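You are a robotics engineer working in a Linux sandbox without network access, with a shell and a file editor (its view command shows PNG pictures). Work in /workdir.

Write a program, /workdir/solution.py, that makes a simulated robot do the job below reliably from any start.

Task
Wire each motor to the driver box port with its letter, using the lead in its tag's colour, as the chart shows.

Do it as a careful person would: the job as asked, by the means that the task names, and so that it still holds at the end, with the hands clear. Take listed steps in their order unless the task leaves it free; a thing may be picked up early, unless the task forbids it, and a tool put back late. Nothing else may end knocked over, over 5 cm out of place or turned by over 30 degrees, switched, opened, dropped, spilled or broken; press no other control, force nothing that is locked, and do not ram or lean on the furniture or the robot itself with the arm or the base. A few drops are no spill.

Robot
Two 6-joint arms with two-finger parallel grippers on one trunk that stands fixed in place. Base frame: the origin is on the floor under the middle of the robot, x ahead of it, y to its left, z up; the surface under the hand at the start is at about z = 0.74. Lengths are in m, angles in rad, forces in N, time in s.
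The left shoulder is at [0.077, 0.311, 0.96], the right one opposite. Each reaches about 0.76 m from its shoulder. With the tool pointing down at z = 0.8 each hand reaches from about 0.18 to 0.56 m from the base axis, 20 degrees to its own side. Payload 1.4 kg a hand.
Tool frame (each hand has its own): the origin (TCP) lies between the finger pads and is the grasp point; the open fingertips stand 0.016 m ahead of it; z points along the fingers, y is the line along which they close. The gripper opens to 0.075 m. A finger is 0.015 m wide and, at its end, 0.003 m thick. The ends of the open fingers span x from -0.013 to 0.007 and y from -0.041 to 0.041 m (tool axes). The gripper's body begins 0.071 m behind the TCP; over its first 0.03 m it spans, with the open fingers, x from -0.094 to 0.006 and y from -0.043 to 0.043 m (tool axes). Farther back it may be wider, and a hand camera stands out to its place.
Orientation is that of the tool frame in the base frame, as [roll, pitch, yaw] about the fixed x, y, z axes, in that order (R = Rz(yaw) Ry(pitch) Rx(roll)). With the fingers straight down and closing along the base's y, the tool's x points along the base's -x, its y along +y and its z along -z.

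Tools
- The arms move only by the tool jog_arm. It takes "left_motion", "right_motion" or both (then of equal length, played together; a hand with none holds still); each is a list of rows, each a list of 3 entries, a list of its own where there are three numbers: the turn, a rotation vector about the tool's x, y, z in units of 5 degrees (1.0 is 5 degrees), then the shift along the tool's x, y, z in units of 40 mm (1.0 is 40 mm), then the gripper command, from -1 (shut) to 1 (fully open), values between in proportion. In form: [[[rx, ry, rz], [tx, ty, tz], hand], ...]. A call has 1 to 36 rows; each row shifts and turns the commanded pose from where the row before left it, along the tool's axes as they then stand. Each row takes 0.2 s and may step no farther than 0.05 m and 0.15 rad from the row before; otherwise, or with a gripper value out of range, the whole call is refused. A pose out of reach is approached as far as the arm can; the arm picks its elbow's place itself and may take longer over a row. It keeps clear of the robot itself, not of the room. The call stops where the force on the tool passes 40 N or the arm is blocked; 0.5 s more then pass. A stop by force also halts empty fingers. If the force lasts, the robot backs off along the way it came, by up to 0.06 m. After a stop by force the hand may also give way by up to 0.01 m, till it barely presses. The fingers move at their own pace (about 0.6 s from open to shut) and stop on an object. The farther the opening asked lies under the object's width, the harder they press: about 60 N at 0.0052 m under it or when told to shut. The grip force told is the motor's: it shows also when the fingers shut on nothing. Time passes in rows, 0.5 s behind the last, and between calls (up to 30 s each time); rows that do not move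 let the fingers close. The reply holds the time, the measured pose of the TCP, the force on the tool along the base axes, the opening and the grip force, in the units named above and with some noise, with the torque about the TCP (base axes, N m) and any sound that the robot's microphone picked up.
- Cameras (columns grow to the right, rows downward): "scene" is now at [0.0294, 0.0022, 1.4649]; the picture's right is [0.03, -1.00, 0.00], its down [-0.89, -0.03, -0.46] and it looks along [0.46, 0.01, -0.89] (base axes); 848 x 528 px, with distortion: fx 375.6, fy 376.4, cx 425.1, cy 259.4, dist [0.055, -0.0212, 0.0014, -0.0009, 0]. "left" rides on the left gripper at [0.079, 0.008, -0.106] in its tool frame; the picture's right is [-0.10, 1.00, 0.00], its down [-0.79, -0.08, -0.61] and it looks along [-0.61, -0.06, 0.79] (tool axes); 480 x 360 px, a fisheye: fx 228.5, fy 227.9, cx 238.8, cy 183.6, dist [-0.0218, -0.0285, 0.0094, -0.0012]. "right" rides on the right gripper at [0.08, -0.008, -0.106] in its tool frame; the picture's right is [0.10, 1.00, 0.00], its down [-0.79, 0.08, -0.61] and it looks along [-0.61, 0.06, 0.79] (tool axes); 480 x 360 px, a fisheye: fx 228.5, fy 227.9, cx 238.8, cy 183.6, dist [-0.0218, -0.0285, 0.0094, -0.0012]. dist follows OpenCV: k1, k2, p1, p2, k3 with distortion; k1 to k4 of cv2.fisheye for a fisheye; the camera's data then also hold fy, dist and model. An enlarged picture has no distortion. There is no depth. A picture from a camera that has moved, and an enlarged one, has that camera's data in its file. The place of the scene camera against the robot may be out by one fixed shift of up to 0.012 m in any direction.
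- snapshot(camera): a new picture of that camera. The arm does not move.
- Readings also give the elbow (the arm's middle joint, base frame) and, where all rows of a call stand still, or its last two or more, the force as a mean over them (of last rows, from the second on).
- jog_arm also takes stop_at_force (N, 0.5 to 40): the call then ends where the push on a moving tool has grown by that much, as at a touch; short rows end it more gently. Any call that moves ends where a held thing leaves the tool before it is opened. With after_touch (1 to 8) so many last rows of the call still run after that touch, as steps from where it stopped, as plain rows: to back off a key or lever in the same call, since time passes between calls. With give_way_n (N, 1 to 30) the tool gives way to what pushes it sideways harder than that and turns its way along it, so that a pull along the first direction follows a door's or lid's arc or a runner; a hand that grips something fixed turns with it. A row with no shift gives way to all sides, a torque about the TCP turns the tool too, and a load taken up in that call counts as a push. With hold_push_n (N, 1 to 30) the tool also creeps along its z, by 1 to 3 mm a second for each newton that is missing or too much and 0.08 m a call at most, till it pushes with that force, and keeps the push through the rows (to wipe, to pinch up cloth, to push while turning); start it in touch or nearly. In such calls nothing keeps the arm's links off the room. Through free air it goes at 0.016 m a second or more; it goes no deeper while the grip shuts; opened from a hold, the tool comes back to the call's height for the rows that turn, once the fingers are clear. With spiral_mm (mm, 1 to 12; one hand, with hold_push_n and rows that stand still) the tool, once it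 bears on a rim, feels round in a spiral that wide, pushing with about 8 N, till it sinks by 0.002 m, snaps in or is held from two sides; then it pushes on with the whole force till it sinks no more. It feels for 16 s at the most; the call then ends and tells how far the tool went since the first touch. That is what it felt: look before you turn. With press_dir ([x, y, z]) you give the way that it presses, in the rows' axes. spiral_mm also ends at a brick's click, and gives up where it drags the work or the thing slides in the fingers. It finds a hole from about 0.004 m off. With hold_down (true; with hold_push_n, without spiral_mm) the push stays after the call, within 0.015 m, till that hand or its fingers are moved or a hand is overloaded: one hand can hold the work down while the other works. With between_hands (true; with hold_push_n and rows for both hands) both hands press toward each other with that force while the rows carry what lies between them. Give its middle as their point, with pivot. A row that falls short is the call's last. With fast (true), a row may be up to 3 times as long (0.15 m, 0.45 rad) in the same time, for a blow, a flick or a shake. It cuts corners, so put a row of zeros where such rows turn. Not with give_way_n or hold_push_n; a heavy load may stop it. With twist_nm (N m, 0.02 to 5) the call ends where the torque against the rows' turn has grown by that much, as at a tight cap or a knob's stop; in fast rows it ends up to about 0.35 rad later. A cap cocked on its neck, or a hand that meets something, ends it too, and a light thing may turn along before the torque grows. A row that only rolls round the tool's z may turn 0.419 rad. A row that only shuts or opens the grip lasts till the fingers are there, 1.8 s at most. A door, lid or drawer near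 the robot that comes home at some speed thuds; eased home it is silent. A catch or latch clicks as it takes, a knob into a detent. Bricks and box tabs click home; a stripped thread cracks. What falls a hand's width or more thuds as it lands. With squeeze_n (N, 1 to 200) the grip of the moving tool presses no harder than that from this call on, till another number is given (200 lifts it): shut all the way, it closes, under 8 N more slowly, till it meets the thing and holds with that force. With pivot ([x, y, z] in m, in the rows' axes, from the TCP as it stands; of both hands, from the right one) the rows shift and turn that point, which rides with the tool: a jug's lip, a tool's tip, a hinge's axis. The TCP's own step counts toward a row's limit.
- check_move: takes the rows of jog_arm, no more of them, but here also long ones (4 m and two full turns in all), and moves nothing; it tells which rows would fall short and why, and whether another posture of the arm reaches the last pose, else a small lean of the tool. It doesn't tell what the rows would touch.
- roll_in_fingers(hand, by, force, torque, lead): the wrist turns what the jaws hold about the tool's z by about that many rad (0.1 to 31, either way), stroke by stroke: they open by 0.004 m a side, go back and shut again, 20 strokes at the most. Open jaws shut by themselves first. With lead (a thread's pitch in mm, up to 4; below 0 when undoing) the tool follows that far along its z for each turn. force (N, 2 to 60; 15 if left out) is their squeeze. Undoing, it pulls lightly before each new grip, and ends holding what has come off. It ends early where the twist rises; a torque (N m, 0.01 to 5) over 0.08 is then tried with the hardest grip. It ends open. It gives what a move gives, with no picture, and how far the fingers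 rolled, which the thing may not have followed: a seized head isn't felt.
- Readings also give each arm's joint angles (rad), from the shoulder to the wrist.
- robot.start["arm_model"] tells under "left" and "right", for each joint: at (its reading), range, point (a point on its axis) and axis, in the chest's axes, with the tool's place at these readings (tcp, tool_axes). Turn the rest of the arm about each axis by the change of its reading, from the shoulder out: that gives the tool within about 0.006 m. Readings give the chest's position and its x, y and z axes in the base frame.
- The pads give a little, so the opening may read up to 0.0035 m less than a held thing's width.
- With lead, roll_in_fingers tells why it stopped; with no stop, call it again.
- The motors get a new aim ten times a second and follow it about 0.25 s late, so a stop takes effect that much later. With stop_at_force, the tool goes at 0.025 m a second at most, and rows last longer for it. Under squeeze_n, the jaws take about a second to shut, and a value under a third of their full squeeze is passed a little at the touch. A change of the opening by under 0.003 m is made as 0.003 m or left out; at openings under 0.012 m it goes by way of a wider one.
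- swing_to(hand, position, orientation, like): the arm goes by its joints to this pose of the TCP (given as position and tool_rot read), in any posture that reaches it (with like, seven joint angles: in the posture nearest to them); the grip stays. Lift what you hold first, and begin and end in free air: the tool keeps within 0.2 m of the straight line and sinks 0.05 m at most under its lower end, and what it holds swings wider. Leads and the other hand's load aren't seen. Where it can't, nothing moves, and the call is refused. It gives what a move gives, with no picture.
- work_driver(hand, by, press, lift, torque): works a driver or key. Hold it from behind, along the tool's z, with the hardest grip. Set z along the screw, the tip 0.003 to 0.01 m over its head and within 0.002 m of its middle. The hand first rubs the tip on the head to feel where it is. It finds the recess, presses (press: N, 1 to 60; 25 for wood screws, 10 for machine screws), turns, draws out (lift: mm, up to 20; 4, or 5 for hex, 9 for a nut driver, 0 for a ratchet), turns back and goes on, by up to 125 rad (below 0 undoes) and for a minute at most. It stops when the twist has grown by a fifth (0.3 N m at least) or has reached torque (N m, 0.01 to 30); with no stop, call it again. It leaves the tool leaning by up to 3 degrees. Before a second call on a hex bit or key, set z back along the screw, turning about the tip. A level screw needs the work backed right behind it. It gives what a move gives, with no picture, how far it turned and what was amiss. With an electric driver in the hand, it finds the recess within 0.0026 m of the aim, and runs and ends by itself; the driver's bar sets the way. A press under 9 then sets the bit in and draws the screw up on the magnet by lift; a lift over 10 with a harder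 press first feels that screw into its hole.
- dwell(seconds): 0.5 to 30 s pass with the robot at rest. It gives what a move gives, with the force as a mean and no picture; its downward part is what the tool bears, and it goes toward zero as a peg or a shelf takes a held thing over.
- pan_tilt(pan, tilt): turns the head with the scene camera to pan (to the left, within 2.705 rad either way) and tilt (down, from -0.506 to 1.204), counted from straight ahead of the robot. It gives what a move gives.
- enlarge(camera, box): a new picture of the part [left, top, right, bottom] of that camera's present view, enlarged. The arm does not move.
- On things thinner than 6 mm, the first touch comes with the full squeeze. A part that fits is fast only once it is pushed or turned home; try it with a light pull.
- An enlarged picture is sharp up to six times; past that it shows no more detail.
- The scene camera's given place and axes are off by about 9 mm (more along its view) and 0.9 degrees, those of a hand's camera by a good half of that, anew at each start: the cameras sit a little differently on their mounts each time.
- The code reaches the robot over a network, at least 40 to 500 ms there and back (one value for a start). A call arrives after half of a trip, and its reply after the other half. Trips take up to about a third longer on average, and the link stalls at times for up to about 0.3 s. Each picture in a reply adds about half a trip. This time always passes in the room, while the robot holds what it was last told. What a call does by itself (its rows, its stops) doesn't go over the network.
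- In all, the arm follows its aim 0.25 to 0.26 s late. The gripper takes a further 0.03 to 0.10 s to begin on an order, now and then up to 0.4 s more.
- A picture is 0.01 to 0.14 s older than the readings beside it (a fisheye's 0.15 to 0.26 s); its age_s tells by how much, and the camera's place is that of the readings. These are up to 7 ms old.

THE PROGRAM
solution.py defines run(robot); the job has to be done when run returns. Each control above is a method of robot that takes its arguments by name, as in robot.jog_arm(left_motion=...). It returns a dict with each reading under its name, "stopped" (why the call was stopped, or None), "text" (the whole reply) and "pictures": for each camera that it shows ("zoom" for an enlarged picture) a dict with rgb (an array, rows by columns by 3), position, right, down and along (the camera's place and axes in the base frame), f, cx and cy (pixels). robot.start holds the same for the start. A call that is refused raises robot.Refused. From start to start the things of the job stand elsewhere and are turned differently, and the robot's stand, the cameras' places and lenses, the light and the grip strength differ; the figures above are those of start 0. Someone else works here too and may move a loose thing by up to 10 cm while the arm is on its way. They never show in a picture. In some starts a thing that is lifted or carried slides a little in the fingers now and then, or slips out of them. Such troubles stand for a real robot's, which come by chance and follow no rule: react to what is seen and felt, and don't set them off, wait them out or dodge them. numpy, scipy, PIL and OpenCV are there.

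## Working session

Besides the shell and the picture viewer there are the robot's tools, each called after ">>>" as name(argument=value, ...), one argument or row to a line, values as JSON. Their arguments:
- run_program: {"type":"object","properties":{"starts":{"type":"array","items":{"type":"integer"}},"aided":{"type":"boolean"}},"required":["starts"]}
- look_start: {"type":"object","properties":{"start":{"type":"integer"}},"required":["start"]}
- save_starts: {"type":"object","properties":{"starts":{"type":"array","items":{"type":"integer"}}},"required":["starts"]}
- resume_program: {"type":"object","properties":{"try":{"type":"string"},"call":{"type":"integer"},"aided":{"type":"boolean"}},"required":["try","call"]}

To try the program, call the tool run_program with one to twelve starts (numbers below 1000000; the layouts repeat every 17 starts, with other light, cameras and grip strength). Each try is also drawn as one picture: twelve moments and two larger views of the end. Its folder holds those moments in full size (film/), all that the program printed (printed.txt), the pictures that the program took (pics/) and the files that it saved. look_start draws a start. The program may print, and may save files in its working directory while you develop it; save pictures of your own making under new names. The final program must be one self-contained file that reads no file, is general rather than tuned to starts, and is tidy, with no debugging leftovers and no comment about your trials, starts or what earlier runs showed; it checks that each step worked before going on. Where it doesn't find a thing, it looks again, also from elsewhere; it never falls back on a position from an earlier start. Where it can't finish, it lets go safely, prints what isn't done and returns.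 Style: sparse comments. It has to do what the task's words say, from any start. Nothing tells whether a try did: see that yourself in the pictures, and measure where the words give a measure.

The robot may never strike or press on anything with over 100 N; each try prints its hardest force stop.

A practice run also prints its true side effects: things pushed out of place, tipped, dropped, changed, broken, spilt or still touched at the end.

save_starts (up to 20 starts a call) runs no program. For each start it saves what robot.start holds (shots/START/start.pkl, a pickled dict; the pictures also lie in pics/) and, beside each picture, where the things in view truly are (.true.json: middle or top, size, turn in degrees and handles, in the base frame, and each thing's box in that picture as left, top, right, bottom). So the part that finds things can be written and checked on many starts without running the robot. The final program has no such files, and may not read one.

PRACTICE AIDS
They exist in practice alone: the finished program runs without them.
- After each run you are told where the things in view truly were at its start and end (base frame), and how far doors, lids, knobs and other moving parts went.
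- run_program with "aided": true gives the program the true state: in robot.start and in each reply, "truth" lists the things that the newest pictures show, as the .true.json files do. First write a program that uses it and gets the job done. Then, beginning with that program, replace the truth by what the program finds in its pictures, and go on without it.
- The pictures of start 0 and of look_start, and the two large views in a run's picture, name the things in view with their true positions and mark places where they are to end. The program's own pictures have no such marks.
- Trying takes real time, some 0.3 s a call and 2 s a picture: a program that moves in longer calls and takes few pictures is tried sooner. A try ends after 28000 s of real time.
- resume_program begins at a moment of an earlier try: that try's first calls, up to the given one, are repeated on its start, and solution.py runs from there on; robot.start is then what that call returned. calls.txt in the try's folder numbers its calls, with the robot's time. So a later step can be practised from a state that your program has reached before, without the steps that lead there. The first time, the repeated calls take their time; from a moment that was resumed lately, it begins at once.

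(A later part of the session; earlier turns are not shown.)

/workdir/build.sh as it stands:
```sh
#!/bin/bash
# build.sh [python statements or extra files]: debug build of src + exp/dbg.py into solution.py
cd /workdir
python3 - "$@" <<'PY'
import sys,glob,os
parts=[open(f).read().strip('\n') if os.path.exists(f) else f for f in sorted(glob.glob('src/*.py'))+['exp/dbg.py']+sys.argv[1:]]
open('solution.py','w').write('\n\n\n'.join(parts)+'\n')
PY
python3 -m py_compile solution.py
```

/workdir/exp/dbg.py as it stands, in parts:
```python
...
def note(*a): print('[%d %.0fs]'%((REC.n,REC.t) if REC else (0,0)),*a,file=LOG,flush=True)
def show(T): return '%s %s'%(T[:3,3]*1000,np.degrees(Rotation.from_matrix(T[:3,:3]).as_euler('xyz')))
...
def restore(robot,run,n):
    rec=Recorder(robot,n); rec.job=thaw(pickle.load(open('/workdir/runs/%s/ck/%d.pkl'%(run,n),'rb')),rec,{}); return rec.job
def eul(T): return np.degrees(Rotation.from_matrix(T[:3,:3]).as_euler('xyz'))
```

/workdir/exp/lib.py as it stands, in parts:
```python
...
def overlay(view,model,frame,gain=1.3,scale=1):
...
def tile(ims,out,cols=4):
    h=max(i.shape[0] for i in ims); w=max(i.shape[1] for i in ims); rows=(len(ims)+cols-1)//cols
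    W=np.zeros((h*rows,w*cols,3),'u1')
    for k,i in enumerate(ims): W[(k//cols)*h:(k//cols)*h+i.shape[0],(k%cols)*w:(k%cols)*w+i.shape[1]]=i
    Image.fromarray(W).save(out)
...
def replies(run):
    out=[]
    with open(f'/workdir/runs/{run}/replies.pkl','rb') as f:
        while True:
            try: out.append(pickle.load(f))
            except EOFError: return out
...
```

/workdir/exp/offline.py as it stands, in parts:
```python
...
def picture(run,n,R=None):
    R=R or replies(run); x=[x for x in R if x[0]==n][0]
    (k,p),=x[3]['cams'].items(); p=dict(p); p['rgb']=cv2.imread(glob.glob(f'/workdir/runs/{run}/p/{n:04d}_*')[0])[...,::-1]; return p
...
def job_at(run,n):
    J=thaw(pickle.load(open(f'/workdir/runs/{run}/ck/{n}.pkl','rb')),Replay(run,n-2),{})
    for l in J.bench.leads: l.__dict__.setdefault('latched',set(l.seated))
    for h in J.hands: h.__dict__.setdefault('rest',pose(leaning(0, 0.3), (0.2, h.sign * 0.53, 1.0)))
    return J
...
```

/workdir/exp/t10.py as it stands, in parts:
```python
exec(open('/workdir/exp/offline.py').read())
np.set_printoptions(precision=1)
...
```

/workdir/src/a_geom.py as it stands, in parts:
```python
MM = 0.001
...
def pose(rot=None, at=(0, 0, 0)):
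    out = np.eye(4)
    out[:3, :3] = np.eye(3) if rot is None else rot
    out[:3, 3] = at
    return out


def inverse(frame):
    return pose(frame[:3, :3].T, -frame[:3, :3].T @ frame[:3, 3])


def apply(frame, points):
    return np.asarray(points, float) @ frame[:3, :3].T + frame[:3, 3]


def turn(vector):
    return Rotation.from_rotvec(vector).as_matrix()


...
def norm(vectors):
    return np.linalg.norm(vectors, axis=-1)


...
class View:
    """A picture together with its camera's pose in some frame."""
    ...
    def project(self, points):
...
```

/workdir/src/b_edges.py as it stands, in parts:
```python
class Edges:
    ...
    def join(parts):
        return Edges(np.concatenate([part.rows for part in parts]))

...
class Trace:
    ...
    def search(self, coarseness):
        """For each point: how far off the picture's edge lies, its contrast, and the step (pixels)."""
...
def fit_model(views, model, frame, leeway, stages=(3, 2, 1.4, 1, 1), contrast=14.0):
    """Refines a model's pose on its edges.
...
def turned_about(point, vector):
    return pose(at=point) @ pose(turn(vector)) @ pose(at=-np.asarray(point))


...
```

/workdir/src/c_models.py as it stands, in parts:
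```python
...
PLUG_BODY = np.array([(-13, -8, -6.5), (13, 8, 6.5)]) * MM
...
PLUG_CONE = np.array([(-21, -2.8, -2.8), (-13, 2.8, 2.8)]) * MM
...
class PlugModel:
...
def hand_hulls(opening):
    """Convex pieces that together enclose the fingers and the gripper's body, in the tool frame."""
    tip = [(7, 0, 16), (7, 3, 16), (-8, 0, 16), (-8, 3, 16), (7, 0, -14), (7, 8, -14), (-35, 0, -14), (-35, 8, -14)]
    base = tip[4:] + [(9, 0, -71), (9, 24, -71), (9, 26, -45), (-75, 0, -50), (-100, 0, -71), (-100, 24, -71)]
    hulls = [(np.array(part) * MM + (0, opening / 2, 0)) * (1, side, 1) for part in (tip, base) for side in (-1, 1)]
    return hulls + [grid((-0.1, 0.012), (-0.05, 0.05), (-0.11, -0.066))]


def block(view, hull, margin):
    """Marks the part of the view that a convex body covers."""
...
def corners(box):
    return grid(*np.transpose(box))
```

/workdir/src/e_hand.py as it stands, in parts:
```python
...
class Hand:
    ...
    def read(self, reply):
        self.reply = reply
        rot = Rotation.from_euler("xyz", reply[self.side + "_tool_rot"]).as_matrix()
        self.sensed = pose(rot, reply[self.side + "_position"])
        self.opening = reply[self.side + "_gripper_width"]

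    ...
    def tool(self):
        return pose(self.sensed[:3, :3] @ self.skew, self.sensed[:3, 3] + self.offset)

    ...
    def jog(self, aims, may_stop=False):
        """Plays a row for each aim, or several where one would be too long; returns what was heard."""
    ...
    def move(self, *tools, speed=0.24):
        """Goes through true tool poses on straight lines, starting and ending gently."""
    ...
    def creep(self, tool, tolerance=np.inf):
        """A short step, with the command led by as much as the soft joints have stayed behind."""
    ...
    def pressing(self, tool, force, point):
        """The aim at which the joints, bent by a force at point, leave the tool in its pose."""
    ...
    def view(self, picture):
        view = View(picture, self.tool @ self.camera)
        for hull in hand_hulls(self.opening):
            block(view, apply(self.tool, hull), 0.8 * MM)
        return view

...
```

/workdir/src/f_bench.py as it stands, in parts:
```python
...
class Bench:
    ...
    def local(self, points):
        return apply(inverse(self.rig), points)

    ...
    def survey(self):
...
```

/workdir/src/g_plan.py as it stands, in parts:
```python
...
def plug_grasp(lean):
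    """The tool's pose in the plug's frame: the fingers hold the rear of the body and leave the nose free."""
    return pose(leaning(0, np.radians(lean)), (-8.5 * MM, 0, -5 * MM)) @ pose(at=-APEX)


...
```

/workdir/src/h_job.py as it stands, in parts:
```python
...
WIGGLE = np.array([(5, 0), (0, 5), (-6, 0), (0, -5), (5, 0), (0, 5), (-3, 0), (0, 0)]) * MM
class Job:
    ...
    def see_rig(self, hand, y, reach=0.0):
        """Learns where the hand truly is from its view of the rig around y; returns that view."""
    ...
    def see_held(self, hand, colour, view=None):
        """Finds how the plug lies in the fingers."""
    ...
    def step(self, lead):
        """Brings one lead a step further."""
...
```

View /workdir/tmp/a.png

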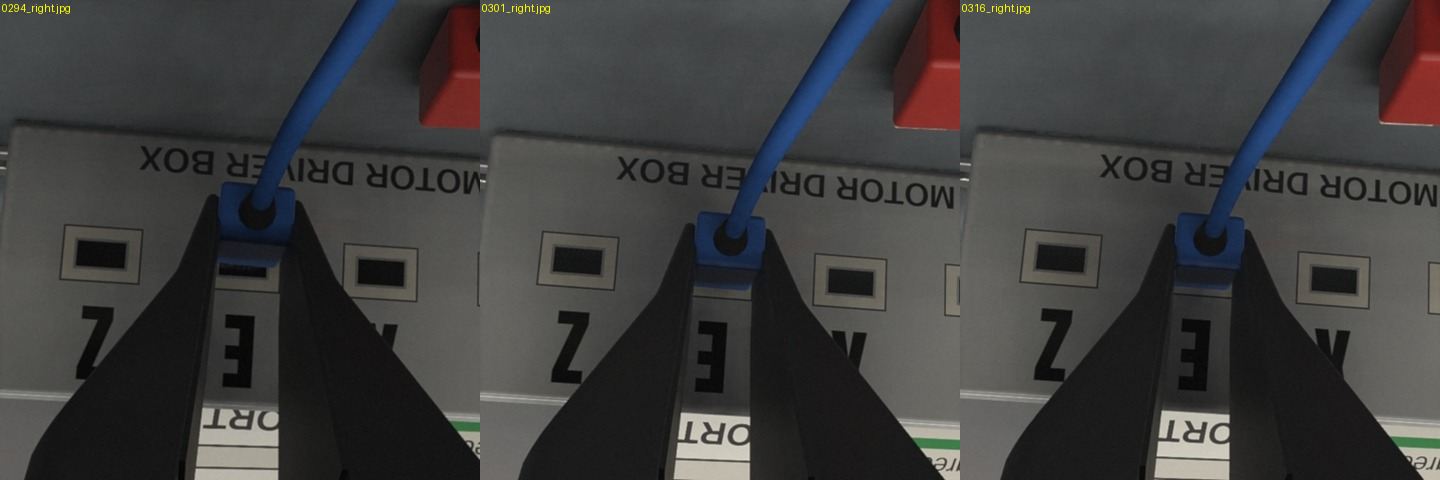

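```bash
cd /workdir; cat > exp/x2.py <<'EOF'
def truth(hand,colour,seat):
    t=hand.reply
    ps=[x for x in t.get('truth',[]) if x['name']==colour+' plug']
    if not ps: return 'none'
    p=min(ps,key=lambda x:norm(np.array(x['centre'])-seat[:3,3]))
    return '%s y%s t%s z%s'%(np.array(p['centre'])*1000,p.get('yaw'),p.get('tilt'),np.array(p.get('foot_top_z'))*1000)
def insert(self,hand,colour,y):
    seat=self.bench.seat(y)
    def push(tool,force,across=(0,0)):
        force=seat[:3,:3]@(force,across[0],across[1]-0.1*max(force,0))
        return hand.pressing(tool,force,apply(seat,(PLUG_BODY[1,0],0,0)))
    def look():
        v=self.see_rig(hand,y,0.0) or self.see_rig(hand,y,0.03); self.see_held(hand,colour,v)
    def tell(tag):
        note('>',tag,'read',show(inverse(seat)@hand.tool@hand.held),'TRUE',truth(hand,colour,seat),'F',hand.reply[hand.side+'_contact_force'],hand.reply.get('heard') or '')
    v=self.see_rig(hand,y,0.025); self.see_held(hand,colour,v)
    for pitch in (3,-3,0):
        note('> PITCH',pitch)
        at=lambda back,aside=(0,0): seat@pose(at=(0.021-back,*aside))@pose(turn([0,np.radians(pitch),0]))@pose(at=(-0.021,0,0))@inverse(hand.held)
        hand.creep(at(0.028)); hand.creep(at(0.019)); look()
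        hand.creep(at(0.013)); hand.creep(at(0.009)); tell('9')
        hand.jog([push(at(0.005),f) for f in (0,1.2,2)]+[push(at(0.005,s),2) for s in WIGGLE]); tell('wiggled')
        last=2; heard=''
        for f in (5,8,11,14,17):
            heard+=hand.jog([push(at(0.002),g) for g in np.linspace(last,f,3)[1:]],may_stop=True); last=f; tell('push %d'%f)
            if 'snap' in heard: break
        hand.jog([push(at(0.002),g) for g in np.linspace(last,0,5)],may_stop=True); tell('zero')
        for f in (-3,-6,-9,-12,-15):
            hand.jog([push(at(0.002),f)],may_stop=True); tell('pull %d'%f)
            if (inverse(seat)@hand.tool@hand.held)[0,3]<-0.012: break
        hand.move(at(0.036)); look()
    raise SystemError
Job.insert=insert
def run(robot):
    job=restore(robot,'023_start2',272)
    lead=[l for l in job.bench.leads if l.colour=='blue'][0]
    job.bench.survey()
    try: job.step(lead)
    except SystemError: pass
EOF
./build.sh exp/x2.py
```

```text
(no output)
```

>>> resume_program(
  try="023_start2",
  call=272,
  aided=true,
)

```text
start 2: the program ran to its end; ended at 446 s after 66 calls; force stops 0; side effects: rig blue lead is still touched; picture: runs/025_start2/film.png
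truly, at the start (base frame, m): red lead middle [0.566, -0.311, 0.743]; red plug middle [0.632, -0.335, 0.746], turned -127.0 degrees; yellow lead middle [0.421, 0.391, 0.743]; yellow plug middle [0.522, 0.414, 0.746], turned -94.0 degrees; yellow plug middle [0.518, 0.354, 0.746], turned -94.0 degrees; green lead middle [0.365, -0.513, 0.743]; green plug middle [0.463, -0.478, 0.746], turned -53.0 degrees; green plug middle [0.427, -0.43, 0.746], turned -53.0 degrees; blue lead middle [0.398, 0.274, 0.743]; blue plug middle [0.497, 0.245, 0.746], turned -89.0 degrees; blue plug middle [0.497, 0.305, 0.746], turned -89.0 degrees
truly, at the end (base frame, m): red lead middle [0.328, -0.066, 0.743]; red plug middle [0.369, 0.036, 0.746], turned -67.0 degrees; red plug middle [0.393, -0.033, 0.746], turned -82.0 degrees; yellow lead middle [0.421, 0.391, 0.743]; yellow plug middle [0.522, 0.414, 0.746], turned -94.0 degrees; yellow plug middle [0.518, 0.354, 0.746], turned -94.0 degrees; green lead middle [0.365, -0.513, 0.743]; green plug middle [0.463, -0.478, 0.746], turned -53.0 degrees; green plug middle [0.427, -0.43, 0.746], turned -53.0 degrees; blue lead middle [0.302, -0.099, 0.749]; blue plug middle [0.381, -0.166, 0.746], turned -106.0 degrees; blue plug middle [0.413, -0.073, 0.775], turned -90.0 degrees; wiring chart middle [0.744, 0.082, 0.873], turned -98.0 degrees
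```

```bash
cd /workdir; grep -E " > |held" runs/025_start2/log.txt | cut -d' ' -f3- | cut -c1-170
```

```text
  held [-0.7 -0.5 -1.2] [-3.  -0.8 -2.1] 1.00 38 0.0148
  held [-0.5 -0.3 -1.2] [-2.8 -0.6 -1.2] 1.00 38 0.0148
> PITCH 3
  held [-0.  -0.2 -1.3] [-3.4 -1.1 -0.7] 1.00 37 0.0148
> 9 read [-8.8 -0.3  0.9] [-0.1  2.7 -0.2] TRUE [438. -70. 775.] y-89.0 t90 z[768. 782.] F [-2.9, -0.9, 0.5] 
> wiggled read [-7.1 -1.5 -2. ] [-0.3  3.4 -0.1] TRUE [439. -70. 772.] y-89.0 t89 z[765. 779.] F [-3.7, -1.1, 1.2] 
> push 5 read [-5.6 -2.8 -1.2] [-0.3  3.4 -0. ] TRUE [439. -71. 772.] y-89.0 t89 z[765. 779.] F [-4.9, 2.4, 1.0] 
> push 8 read [-4.8 -2.8 -0.5] [-0.6  3.6 -0.1] TRUE [439. -71. 772.] y-89.0 t89 z[765. 779.] F [-3.8, 2.6, -0.4] 
> push 11 read [-4.1 -3.4 -0.2] [-0.6  3.5 -0.3] TRUE [439. -71. 772.] y-89.0 t89 z[765. 779.] F [-13.8, -2.0, 2.1] 
> push 14 read [-3.1 -3.9 -0.2] [-0.9  3.4 -0.4] TRUE [439. -70. 772.] y-89.0 t89 z[765. 779.] F [-11.8, 1.3, 5.4] 
> push 17 read [-11.2  -2.2  -5.1] [-0.9  5.   0.1] TRUE [435. -71. 769.] y-89.0 t88 z[761. 776.] F [-0.9, 0.4, -0.2] 
> zero read [-7.1 -3.  -2.2] [-0.5  3.6  0.2] TRUE [439. -72. 771.] y-88.0 t89 z[764. 778.] F [-0.9, -0.7, -5.0] 
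> pull -3 read [-13.8  -5.2  -6.9] [-1.5  5.3  0.8] TRUE [433. -75. 768.] y-88.0 t88 z[760. 775.] F [3.0, 1.2, -1.4] 
  held [ 0.2 -0.1 -1.4] [-1.9 -1.2 -0.3] 1.00 37 0.0148
> PITCH -3
  held [-0.3 -0.1 -1.3] [-2.5 -1.  -0.2] 1.00 37 0.0148
> 9 read [-9.9 -2.2 -3.1] [ 0.2 -3.4 -0.3] TRUE [437. -71. 769.] y-89.0 t98 z[760. 779.] F [-2.5, -0.1, 1.0] 
> wiggled read [-7.6 -1.2 -5.9] [ 0.2 -2.7  0.2] TRUE [439. -70. 766.] y-89.0 t97 z[757. 775.] F [-5.1, -2.7, 2.7] 
> push 5 read [-6.4 -1.9 -5.2] [-0.1 -2.7  0.2] TRUE [439. -70. 766.] y-89.0 t96 z[757. 775.] F [-9.9, -2.5, 1.2] 
> push 8 read [-5.5 -2.6 -4.3] [-0.  -2.7  0.1] TRUE [439. -70. 766.] y-89.0 t96 z[757. 775.] F [-9.7, -0.9, -2.3] 
> push 11 read [-5.  -3.1 -4.7] [-0.2 -2.5 -0. ] TRUE [439. -70. 766.] y-89.0 t96 z[757. 775.] F [-10.6, 1.2, 5.7] 
> push 14 read [-3.8 -3.5 -3.5] [-0.1 -2.8 -0.1] TRUE [439. -70. 766.] y-89.0 t96 z[757. 775.] F [-10.5, 5.1, -1.0] 
> push 17 read [-11.8  -1.8  -9.8] [-0.  -1.   0.6] TRUE [435. -70. 762.] y-88.0 t95 z[754. 771.] F [-0.8, 0.4, -0.8] 
> zero read [-8.  -2.5 -7. ] [-0.6 -1.4  0.7] TRUE [439. -71. 765.] y-88.0 t95 z[756. 773.] F [-3.4, -1.4, -0.6] 
> pull -3 read [-11.5  -3.   -9.7] [-1.1 -0.8  1.1] TRUE [436. -73. 763.] y-88.0 t95 z[755. 771.] F [1.0, 1.0, -0.5] 
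> pull -6 read [-24.2  -8.3 -19. ] [-2.6  1.9  1.6] TRUE [424. -80. 754.] y-88.0 t92 z[747. 762.] F [2.5, 1.2, 0.0] 
  held [-1.2  0.  -1.1] [-1.9 -0.6  0.3] 1.00 37 0.0147
> PITCH 0
  held [-0.4  0.1 -1.3] [-1.7 -0.8  0.7] 1.00 37 0.0147
> 9 read [-8.8 -0.4  0.4] [ 0.7 -1.  -0.4] TRUE [438. -70. 775.] y-90.0 t94 z[767. 783.] F [-4.8, -3.4, 2.6] 
> wiggled read [-6.1 -0.3  0.6] [-0.2 -0.5 -0. ] TRUE [440. -69. 775.] y-90.0 t93 z[767. 783.] F [-4.3, -2.0, 3.7] 
> push 5 read [-4.4 -1.2  1.3] [-0.4 -0.5 -0.1] TRUE [441. -69. 775.] y-89.0 t93 z[767. 783.] F [-7.1, 0.5, 1.7] 
> push 8 read [-3.3 -1.4  2.2] [-0.5 -0.6 -0.1] TRUE [441. -69. 775.] y-89.0 t93 z[767. 783.] F [-12.8, -1.8, 2.9] 
> push 11 read [-2.3 -2.2  2.6] [-0.5 -0.5 -0.1] TRUE [441. -69. 775.] y-89.0 t93 z[767. 783.] F [-11.7, 0.8, 6.5] 
> push 14 read [-0.1 -3.1  3.5] [-0.2 -0.8 -0.3] TRUE [442. -69. 775.] y-89.0 t93 z[767. 783.] F [-15.5, -0.3, 2.8] 
> push 17 read [ 0.8 -3.5  3.4] [-0.1 -1.  -0.5] TRUE [443. -69. 775.] y-89.0 t93 z[767. 783.] F [-18.9, 0.7, 7.5] 
> zero read [-4.1  0.3  1.2] [-0.1 -0.2  0.3] TRUE [443. -69. 775.] y-89.0 t93 z[767. 783.] F [-2.2, -2.7, -2.3] 
> pull -3 read [-5.6  1.2 -0.2] [-0.2  0.2  0.6] TRUE [443. -70. 775.] y-89.0 t93 z[767. 783.] F [-2.3, -1.1, 3.0] 
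> pull -6 read [-6.9  2.2 -0.7] [-0.2  0.4  1. ] TRUE [443. -70. 775.] y-89.0 t93 z[767. 783.] F [-3.5, 0.0, 5.8] 
> pull -9 read [-8.6  3.6 -1.5] [-0.1  0.6  1.3] TRUE [443. -70. 775.] y-89.0 t93 z[767. 783.] F [5.8, 1.4, 4.8] 
> pull -12 read [-45.9  -5.3 -24.6] [-2.5  7.9  3.8] TRUE [404. -79. 752.] y-86.0 t85 z[744. 761.] F [-0.2, -0.9, 3.7] 
  held [ 0.2  0.2 -1. ] [-1.2 -3.   0.9] 1.00 37 0.0147
```

```bash
cd /workdir; cat src/b_edges.py; ls runs/025_start2/p
```

```text
class Edges:
    """Points on a model's edges, each with its tangent and the direction of its darker side."""

    def __init__(self, rows):
        self.rows = np.asarray(rows, float).reshape(-1, 4, 3)
        self.points, self.along, self.dark, self.facing = np.moveaxis(self.rows, 1, 0)

    @staticmethod
    def join(parts):
        return Edges(np.concatenate([part.rows for part in parts]))

    def pick(self, chosen):
        return Edges(self.rows[chosen])


def line_edges(start, end, dark, facing=(0, 0, 0), pitch=2 * MM, trim=0.8 * MM):
    start, end = np.asarray(start, float), np.asarray(end, float)
    length = norm(end - start) - 2 * trim
    count = max(1, int(round(length / pitch))) if length > 0 else 0
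    along = unit(end - start)
    return Edges([[start + along * (trim + length * (i + 0.5) / count), along, dark, facing] for i in range(count)])


def polygon_edges(corners, facing, dark_inside=True, **spacing):
    corners, facing = np.asarray(corners, float), np.asarray(facing, float)
    following = np.roll(corners, -1, 0)
    side = np.sign(np.cross(corners, following).sum(0) @ facing) * (1 if dark_inside else -1)
    return Edges.join([line_edges(a, b, side * np.cross(facing, unit(b - a)), facing, **spacing)
                       for a, b in zip(corners, following)])


def ring_edges(centre, axis, radius, count):
    """A circle that is darker outside."""
    first = unit(np.cross(axis, (0.3, 1, 0.2)))
    outward = Rotation.from_rotvec(np.outer(np.arange(count) * 2 * np.pi / count, axis)).apply(first)
    return Edges([[centre + radius * out, np.cross(axis, out), out, axis] for out in outward])


def outline_edges(low, high, rounding, eye, dark_inside=False, **spacing):
    """The silhouette of a rounded box as seen from eye."""
    bounds = np.array([np.add(low, rounding), np.subtract(high, rounding)])
    parts = []
    for axis in range(3):
        a, b = (axis + 1) % 3, (axis + 2) % 3
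        for i, j in ((0, 0), (0, 1), (1, 0), (1, 1)):
            start, corner = bounds[0].copy(), np.zeros(3)
            start[[a, b]] = bounds[i, a], bounds[j, b]
            corner[[a, b]] = 2 * i - 1, 2 * j - 1
            shown = corner * (eye - start) > rounding
            if shown[a] == shown[b]:
                continue
            end = start.copy()
            end[axis] = bounds[1, axis]
            out = unit(np.cross(end - start, eye - start))
            out *= np.sign(out @ corner)
            parts.append(line_edges(start + rounding * out, end + rounding * out, -out if dark_inside else out, **spacing))
    return Edges.join(parts) if parts else Edges([])


def ray_hits(boxes, origins, rays, slack=0.0):
    """For each ray and box (low, high): after how many of its lengths the ray enters the box, or infinity."""
    boxes, origins = np.asarray(boxes), np.asarray(origins)[..., None, :]
    rays = np.where(np.abs(rays) < 1e-9, 1e-9, rays)[:, None]
    near, far = (boxes[:, 0] + slack - origins) / rays, (boxes[:, 1] - slack - origins) / rays
    enter, leave = np.minimum(near, far).max(2), np.maximum(near, far).min(2)
    return np.where((enter < leave) & (leave > 0), enter, np.inf)


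def hidden_by(boxes, points, eye, slack=0.7 * MM):
    return np.any(ray_hits(boxes, points, eye - points, slack) < 1, 1)


class Trace:
    """A model's edges as they fall into one view."""

    def __init__(self, view, frame, edges, layer):
        rot = frame[:3, :3]
        points = apply(frame, edges.points)
        pixels = view.project(points)
        slope = np.stack([view.project(points + 1e-5 * axis) - pixels for axis in rot.T], -1) / 1e-5
        scale = np.linalg.norm(slope, axis=(1, 2)) / np.sqrt(2)
        along = np.einsum("nij,nj->ni", slope, edges.along)
        across = unit(along[:, ::-1] * (1, -1))
        darkward = np.einsum("ni,nij,nj->n", across, slope, edges.dark) / np.maximum(scale, 1e-9)
        across *= np.sign(darkward)[:, None]
        frontal = np.einsum("ni,ni->n", edges.facing @ rot.T, unit(view.eye - points))
        keep = view.sees(pixels) & (np.abs(darkward) > 0.28) & (norm(along) > 0.25 * scale)
        keep &= (frontal > 0.2) | ~edges.facing.any(1)
        self.view, self.image, self.kept = view, view.layer(layer), keep
        self.points, self.pixels, self.scale = edges.points[keep], pixels[keep], scale[keep]
        self.along, self.across = along[keep], across[keep]
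        shift = np.einsum("ni,nij->nj", self.across, slope[keep])
        self.jacobian = np.c_[shift, np.cross(self.points, shift)]

    def search(self, coarseness):
        """For each point: how far off the picture's edge lies, its contrast, and the step (pixels)."""
        step = np.maximum(0.2 * MM * self.scale, 0.4) * coarseness
        offsets = np.arange(-13, 14)
        run = unit(self.along) * np.maximum(0.4 * MM * norm(self.along), 0.6)[:, None]
        spots = (self.pixels[:, None, None] + (step[:, None] * offsets)[:, :, None, None] * self.across[:, None, None]
                 + np.arange(-2, 3)[:, None] * run[:, None, None])
        profile = sample(self.image, spots).mean(2)
        fall = -gaussian_filter1d(profile, 1.6, axis=1, order=1, mode="nearest") * 4.0
        peaks = (fall[:, 1:-1] >= fall[:, :-2]) & (fall[:, 1:-1] > fall[:, 2:])
        favour = np.exp(-0.5 * (offsets[1:-1] / 5.5) ** 2) * (np.abs(offsets[1:-1]) <= 10)
        best = np.argmax(np.sqrt(np.maximum(fall[:, 1:-1], 0)) * peaks * favour, 1) + 1
        rows = np.arange(len(best))
        before, top, after = fall[rows, best - 1], fall[rows, best], fall[rows, best + 1]
        fraction = np.clip(0.5 * (after - before) / np.maximum(2 * top - before - after, 1e-6), -0.5, 0.5)
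        return (offsets[best] + fraction) * step, np.where(best > 2, np.maximum(top, 0), 0), step


class Fit:
    def __init__(self, frame, share, support, spread):
        self.frame, self.share, self.support, self.spread = frame, share, support, spread


def fit_model(views, model, frame, leeway, stages=(3, 2, 1.4, 1, 1), contrast=14.0):
    """Refines a model's pose on its edges.

    model(eye) lists (edges, layer); leeway is the doubt about frame, along and about its own axes.
    """
    prior = np.diag(np.asarray(leeway, float) ** -2.0)
    first, share, support, normal = frame, 0.0, 0, prior
    for coarseness in stages:
        parts = model(apply(inverse(frame), views[0].eye))
        traces = [Trace(view, frame, edges, layer) for view in views for edges, layer in parts if len(edges.rows)]
        traces = [trace for trace in traces if len(trace.points)]
        if not traces:
            return Fit(frame, 0.0, 0, np.linalg.inv(prior))
        offset, strength, step = np.concatenate([trace.search(coarseness) for trace in traces], 1)
        jacobian = np.concatenate([trace.jacobian for trace in traces]) / step[:, None]
        offset = offset / step
        trust = np.clip(strength / contrast - 0.3, 0, 1)
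        gone = inverse(first) @ frame
        gone = np.r_[gone[:3, 3], turn_of(gone[:3, :3])]
        change = np.zeros(6)
        for width in (8, 5, 3.5, 2.5, 2.5):
            miss = offset - jacobian @ change
            weight = trust * np.maximum(1 - (miss / width) ** 2, 0) ** 2
            normal = jacobian.T @ (jacobian * weight[:, None]) + prior
            change = np.linalg.solve(normal, jacobian.T @ (weight * offset) - prior @ gone)
        frame = frame @ pose(turn(change[3:]), change[:3])
        agreed = (np.abs(offset - jacobian @ change) < 1.5) & (trust > 0.2)
        share, support = float(agreed.mean()), int(agreed.sum())
    return Fit(frame, share, support, np.linalg.inv(normal))


def turned_about(point, vector):
    return pose(at=point) @ pose(turn(vector)) @ pose(at=-np.asarray(point))


def slide_model(view, edges, layer, frame, reach):
    """Turns the model about the camera to where its edges meet the most contrast; returns votes and pose."""
    trace = Trace(view, frame, edges, layer)
    if not len(trace.points):
        return 0.0, frame
    scale, middle = float(np.median(trace.scale)), trace.pixels.mean(0)
    stride = max(1.3, 0.6 * MM * scale)
    span = np.arange(-round(reach * scale / stride), round(reach * scale / stride) + 1) * stride
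    shifts, thin = grid(span, span), slice(None, None, 1 + len(trace.points) // 250)
    slope = sample(view.slope(layer, stride), trace.pixels[thin] + shifts[:, None])
    votes = np.tanh(-np.einsum("snk,nk->sn", slope, trace.across[thin]) / 15).mean(1)
    before, after = view.rays([middle, middle + shifts[np.argmax(votes)]])
    return float(votes.max()), turned_about(view.eye, np.cross(before, after)) @ frame


def best_shift(view, parts, frame, shifts, blur):
    """Of the shifts (in the view's frame), the one at which the model's edges meet the most contrast."""
    votes = np.zeros(len(shifts))
    for edges, layer in parts:
        trace = Trace(view, frame, edges, layer)
        if len(trace.points):
            thin = slice(None, None, 1 + len(trace.points) // 120)
            pixels = view.project(apply(frame, trace.points[thin]) + shifts[:, None])
            slope = view.slope(layer, blur * float(np.median(trace.scale)))
            votes += np.tanh(-np.einsum("snk,nk->sn", sample(slope, pixels), trace.across[thin]) / 15).sum(1) * thin.step
    return pose(at=shifts[np.argmax(votes)]) @ frame
0273_scene.jpg
0274_scene.jpg
0277_right.jpg
0279_right.jpg
0281_right.jpg
0284_right.jpg
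0286_right.jpg
0287_right.jpg
0290_right.jpg
0303_right.jpg
0306_right.jpg
0320_right.jpg
0323_right.jpg
0338_right.jpg
```

```bash
cd /workdir; cat > exp/t11.py <<'EOF'
exec(open('/workdir/exp/offline.py').read())
np.set_printoptions(precision=1)
run='025_start2'; R=replies(run); J=job_at('023_start2',272); hand=J.hands[1]
ims=[]
for n in (284,287,323):
    p=picture(run,n,R); view=View(p,hand.camera)   # tool frame
    for hull in hand_hulls(0.0148): block(view,hull,0.8*MM)
    guess=inverse(plug_grasp(40))@pose(turn(np.radians([-3,-1,-1])),(0,0,-0.0012))
    fit=fit_model([view],PlugModel('blue'),guess,[0.003]*3+[0.1]*3)
    print(n,show(plug_grasp(40)@fit.frame),(plug_grasp(40)@fit.frame)[:3,3]*1000,eul(plug_grasp(40)@fit.frame),fit.share,np.sqrt(np.diag(fit.spread))*[1000,1000,1000,57,57,57])
    print(' eye in plug',apply(inverse(fit.frame),view.eye)*1000)
    sc=2 if n==284 else 4
    im=overlay(view,PlugModel('blue'),fit.frame,gain=1.8,scale=sc); c=(view.project(fit.frame[:3,3])*sc).astype(int)
    ims.append(im[max(0,c[1]-260):c[1]+220,max(0,c[0]-240):c[0]+240])
tile(ims,'tmp/a.png',3)
EOF
python3 exp/t11.py
```

```text
284 [-1. -0. -1.] [-3. -1. -2.] [-0.7 -0.5 -1.1] [-3.1 -0.8 -1.9] 1.0 [1.2 0.4 0.3 1.  0.3 1.3]
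 eye in plug [-148.9  -18.1   41.8]
287 [-0. -1. -1.] [-4. -1. -2.] [-0.1 -0.6 -1.2] [-3.5 -0.6 -2.5] 0.9736842105263158 [1.5 0.4 0.4 1.1 0.4 1.5]
 eye in plug [-149.5  -19.6   41.1]
323 [ 2. -0. -2.] [-2. -1. -2.] [ 1.7 -0.3 -1.8] [-2.1 -1.1 -1.6] 0.972972972972973 [1.3 0.4 0.4 1.  0.3 1.4]
 eye in plug [-151.1  -16.7   43.6]
```

View /workdir/tmp/a.png

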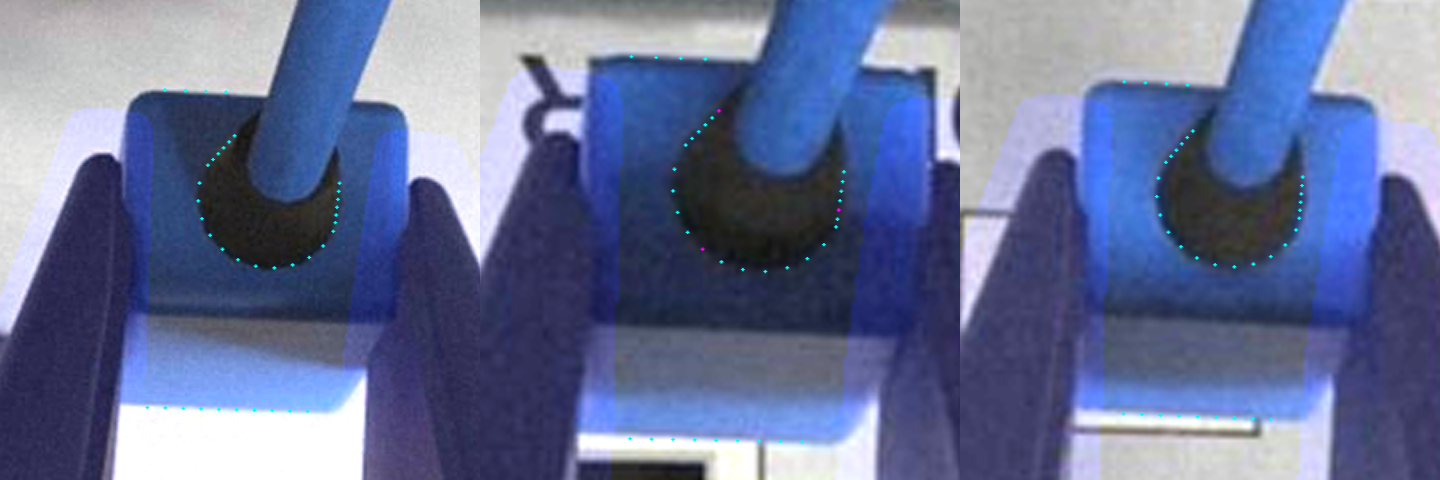

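```bash
cd /workdir; cat > exp/t12.py <<'EOF'
import re,glob,numpy as np
for run in sorted(glob.glob('/workdir/runs/023_*')):
    out={'left':[],'right':[]}; side=None; last=None; sk=None; prev={'left':None,'right':None}
    for l in open(run+'/log.txt'):
        m=re.search(r'(CARRY|TOW) \w+ (\w+)',l)
        if m: side=m.group(2); first=True
        m=re.search(r'offset \[(.*?)\] \[(.*?)\]',l)
        if m and side: prev[side]=float(m.group(2).split()[1])
        m=re.search(r'\]  plug \S+ \S+ \[(.*?)\] miss',l)
        if m and first:
            first=False; out[side].append('%s:%.0f'%('-' if prev[side] is None else '%.0f'%prev[side],float(m.group(1).split()[1])))
    print(run[-7:],'L',' '.join(out['left'][:9]),' R',' '.join(out['right'][:9]))
EOF
python3 exp/t12.py
cat > exp/t11.py <<'EOF'
exec(open('/workdir/exp/offline.py').read())
np.set_printoptions(precision=1)
run='025_start2'; R=replies(run); J=job_at('023_start2',272); hand=J.hands[1]; b=J.bench
ims=[]
for n in (286,290):
    x=[x for x in R if x[0]==n+2 or x[0]==n+1][0]
    tool=[x for x in R if x[0]==(288 if n==286 else 291)][0][4]['right'][1]
    p=picture(run,n,R); view=View(p,tool@hand.camera)
    for hull in hand_hulls(0.0148): block(view,apply(tool,hull),0.8*MM)
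    block(view,apply(tool@inverse(plug_grasp(40)),np.r_[corners(PLUG_BODY),corners(PLUG_CONE)]),2*MM)
    for d in (-4,0,4):
        g=turned_about(apply(b.rig,(0,-0.019,0.035)),b.rig[:3,1]*np.radians(d))@b.rig
        fit=fit_model([view],b.model,g,[0.015]*3+[0.05]*3)
        print(n,d,show(inverse(b.rig)@fit.frame),eul(inverse(b.rig)@fit.frame),'%.2f'%fit.share,fit.support,np.sqrt(np.diag(fit.spread))*[1000,1000,1000,57,57,57])
    print('eye',b.local(view.eye)*1000)
    ims.append(overlay(view,b.model,fit.frame,gain=1.5,scale=2))
tile(ims,'tmp/a.png',2)
EOF
python3 exp/t11.py
```

```text
_start1 L -:-1 -:-1 -2:-3 -2:-3  R -:0 -:1 6:2 7:1 7:5 3:1
start10 L   R -:-1 -:-1 -:-1 -:-1 -:-1 -:-1 -:-1 -:-1 -:-1
start15 L -:3 5:3 5:5 4:4 2:0 2:3 2:1  R -:-0 -:-1 -:-2 -:-2 4:4
start16 L -:-2 -:-1 -1:-3 1:3 0:1 0:1  R -:-1 -:-0 -:-0 6:3 4:2 2:-1 2:4 2:-0
_start2 L -:-0 -:0 1:-1  R -:2 -:-1 -:5 10:8 10:5 8:8
_start4 L -:-3 -:-0 0:-1 -0:0  R -:-0 -:-0 6:2 6:2 3:3 4:1
_start5 L -:-1 -:2 2:1 3:-0 2:4  R -:-1 -:1 4:4 1:-1 0:2
_start6 L -:-1 -:1 5:2 2:2 3:-1 5:3 3:2  R -:-2 -:-4 -:2 5:5 3:5 3:5 3:5 3:10 3:4
_start9 L -:-1 1:4 1:1 1:3 -4:-1 -3:-4  R -:-1 -:-0 -:-1 -0:1 0:-2
286 -4 [-3. -0. -0.] [-0.  6. -1.] [-0.3  5.5 -1.5] 0.79 376 [0.1 0.1 0.  0.  0.2 0. ]
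286 0 [-4. -0. -0.] [-0.  6. -1.] [-0.3  5.5 -1.5] 0.79 376 [0.1 0.1 0.  0.  0.2 0. ]
286 4 [-4. -0. -0.] [-0.  6. -1.] [-0.3  5.6 -1.5] 0.80 378 [0.1 0.1 0.  0.  0.2 0. ]
eye [-207.3  -37.3   64.4]
290 -4 [-0. -0.  0.] [-0.  0. -0.] [-0.   0.  -0.1] 0.91 81 [0.2 0.1 0.1 0.1 0.3 0.2]
290 0 [-0. -0.  0.] [-0.  0. -0.] [-0.   0.1 -0.1] 0.91 81 [0.2 0.1 0.1 0.1 0.3 0.2]
290 4 [-0. -0. -0.] [-0.  0. -0.] [-0.   0.1 -0.1] 0.91 81 [0.2 0.1 0.1 0.1 0.3 0.2]
eye [-179.8  -36.5   80.6]
```

View /workdir/tmp/a.png

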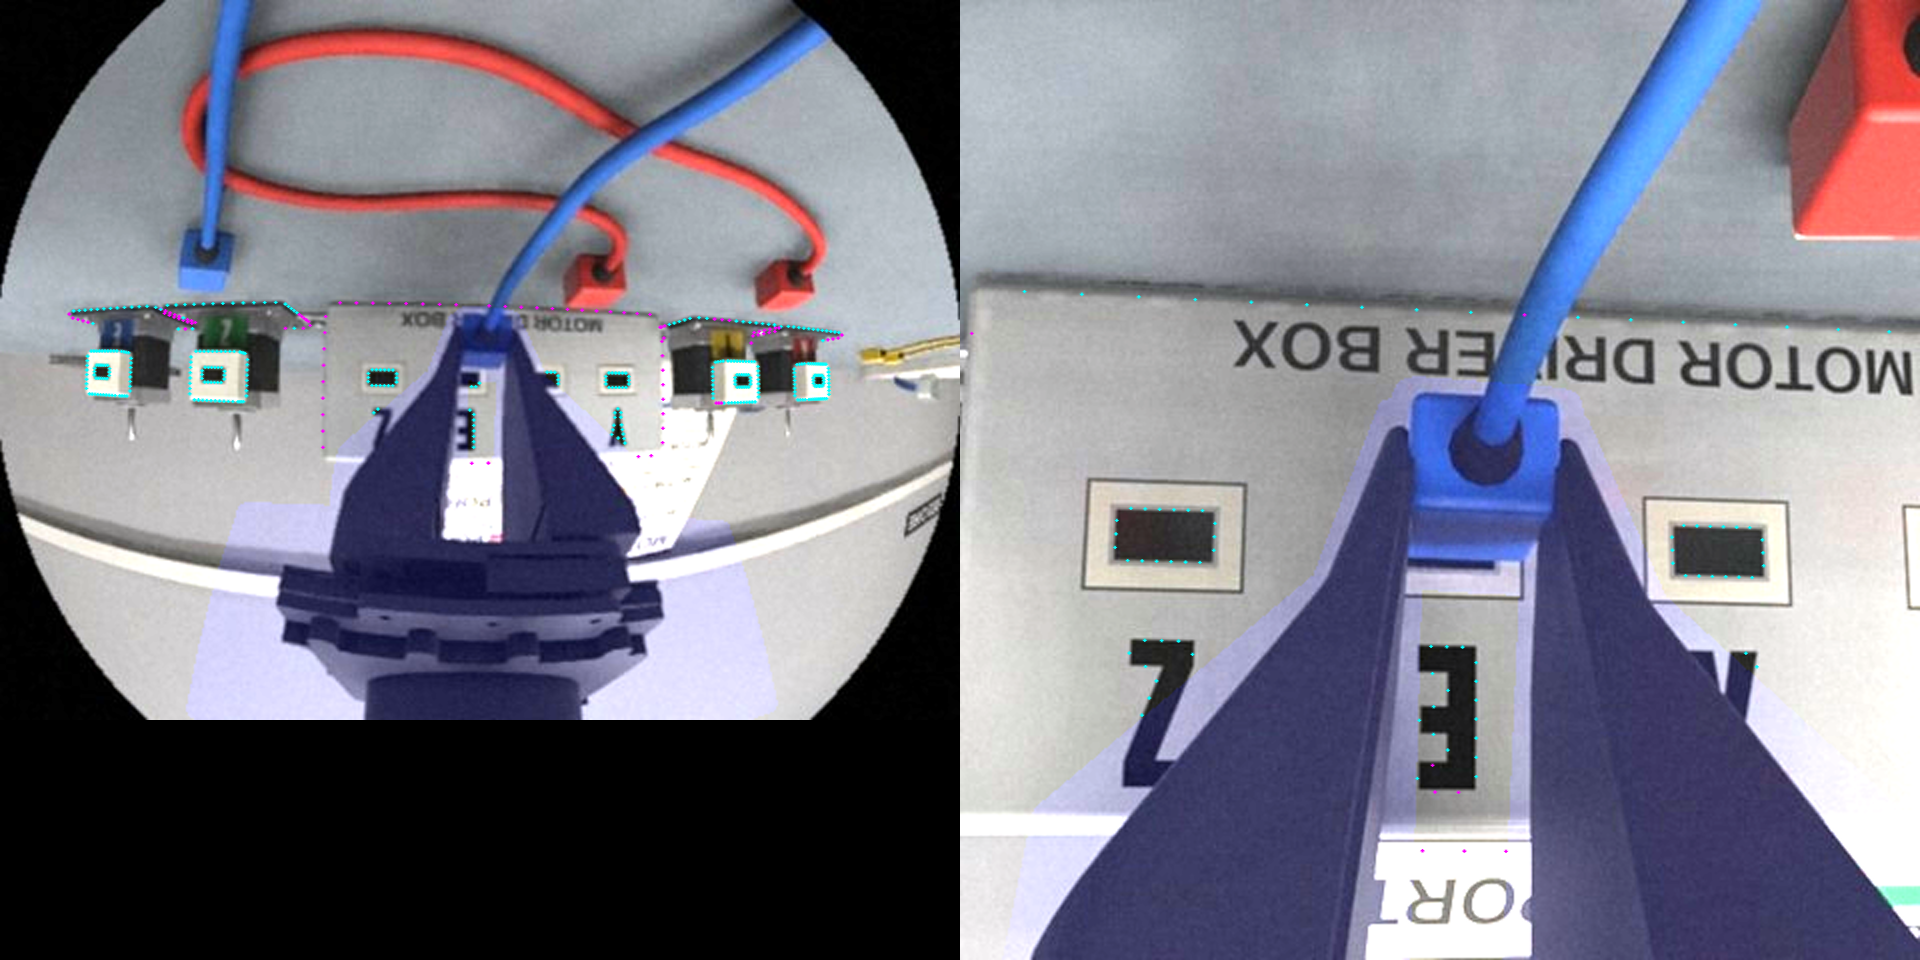

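```bash
cd /workdir; cat > exp/x2.py <<'EOF'
def true_plug(hand,colour,near):
    ps=[x for x in hand.reply.get('truth',[]) if x['name']==colour+' plug']
    return min(ps,key=lambda x:norm(np.array(x['centre'])-near))
def insert(self,hand,colour,y):
    seat=self.bench.seat(y); TS=np.array([0.447,-0.069,0.775])
    def push(tool,force,across=(0,0)):
        force=seat[:3,:3]@(force,across[0],across[1]-0.1*max(force,0))
        return hand.pressing(tool,force,apply(seat,(PLUG_BODY[1,0],0,0)))
    def look():
        v=self.see_rig(hand,y,0.0) or self.see_rig(hand,y,0.03); self.see_held(hand,colour,v)
    def nose():
        p=true_plug(hand,colour,TS); t=np.radians(p['tilt']-90); a=np.radians(p['yaw']+90)
        return np.array(p['centre'])-TS+0.021*np.array([0,np.sin(a),np.sin(t)]),p
    def tell(tag):
        d,p=nose(); note('>',tag,'read',(inverse(seat)@hand.tool@hand.held)[:3,3]*1000,'TRUE',d*1000,p['yaw'],p['tilt'],'F',hand.reply[hand.side+'_contact_force'],hand.reply.get('heard') or '')
    v=self.see_rig(hand,y,0.025); self.see_held(hand,colour,v)
    for pitch,rock in ((3.5,0),(0,3),(1.5,0),(6,0)):
        note('> PITCH',pitch,rock)
        at=lambda back,aside=(0,0),r=(0,0): seat@pose(at=(0.017-back,*aside))@pose(turn(np.radians([0,pitch+r[0],r[1]])))@pose(at=(-0.017,0,0))@inverse(hand.held)
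        hand.creep(at(0.028)); hand.creep(at(0.019)); look()
        aside=np.zeros(2)
        for back in (0.014,0.012,0.011,0.010,0.009,0.008):
            hand.creep(at(back,aside)); aside=(inverse(seat)@hand.tool@hand.held@pose(at=(0.017,0,0)))[1:3,3]-nose()[0][1:]
        tell('8')
        last=2; heard=''
        for f in (3,7,11,14,17):
            rows=[push(at(0.002,aside),g) for g in np.linspace(last,f,3)[1:]]
            if rock and f>5: rows+=[push(at(0.002,aside,r),f) for r in ((rock,0),(0,rock),(-rock,0),(0,-rock),(0,0))]
            heard+=hand.jog(rows,may_stop=True); last=f; tell('push %d'%f)
            if 'snap' in heard or hand.strayed: break
        hand.strayed=False
        hand.jog([push(at(0.002,aside),g) for g in np.linspace(last,0,5)],may_stop=True); tell('zero')
        for f in (-3,-6,-9,-12,-15):
            hand.jog([push(at(0.002,aside),f)],may_stop=True); tell('pull %d'%f)
            if (inverse(seat)@hand.tool@hand.held)[0,3]<-0.012: break
        hand.move(at(0.036)); look()
    raise SystemError
Job.insert=insert
def run(robot):
    job=restore(robot,'023_start2',272)
    lead=[l for l in job.bench.leads if l.colour=='blue'][0]
    job.bench.survey()
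    try: job.step(lead)
    except SystemError: pass
EOF
./build.sh exp/x2.py
```

```text
(no output)
```

>>> resume_program(
  try="023_start2",
  call=272,
  aided=true,
)

```text
start 2: the program ran to its end; ended at 477 s after 100 calls; force stops 0; side effects: rig blue lead is still touched; picture: runs/026_start2/film.png
truly, at the start (base frame, m): red lead middle [0.566, -0.311, 0.743]; red plug middle [0.632, -0.335, 0.746], turned -127.0 degrees; yellow lead middle [0.421, 0.391, 0.743]; yellow plug middle [0.522, 0.414, 0.746], turned -94.0 degrees; yellow plug middle [0.518, 0.354, 0.746], turned -94.0 degrees; green lead middle [0.365, -0.513, 0.743]; green plug middle [0.463, -0.478, 0.746], turned -53.0 degrees; green plug middle [0.427, -0.43, 0.746], turned -53.0 degrees; blue lead middle [0.398, 0.274, 0.743]; blue plug middle [0.497, 0.245, 0.746], turned -89.0 degrees; blue plug middle [0.497, 0.305, 0.746], turned -89.0 degrees
truly, at the end (base frame, m): red lead middle [0.328, -0.066, 0.743]; red plug middle [0.369, 0.036, 0.746], turned -66.0 degrees; red plug middle [0.393, -0.033, 0.746], turned -82.0 degrees; yellow lead middle [0.421, 0.391, 0.743]; yellow plug middle [0.522, 0.414, 0.746], turned -94.0 degrees; yellow plug middle [0.518, 0.354, 0.746], turned -94.0 degrees; green lead middle [0.365, -0.513, 0.743]; green plug middle [0.463, -0.478, 0.746], turned -53.0 degrees; green plug middle [0.427, -0.43, 0.746], turned -53.0 degrees; blue lead middle [0.299, -0.107, 0.751]; blue plug middle [0.387, -0.169, 0.746], turned -102.0 degrees; blue plug middle [0.404, -0.072, 0.771], turned -90.0 degrees; wiring chart middle [0.744, 0.082, 0.873], turned -98.0 degrees
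```

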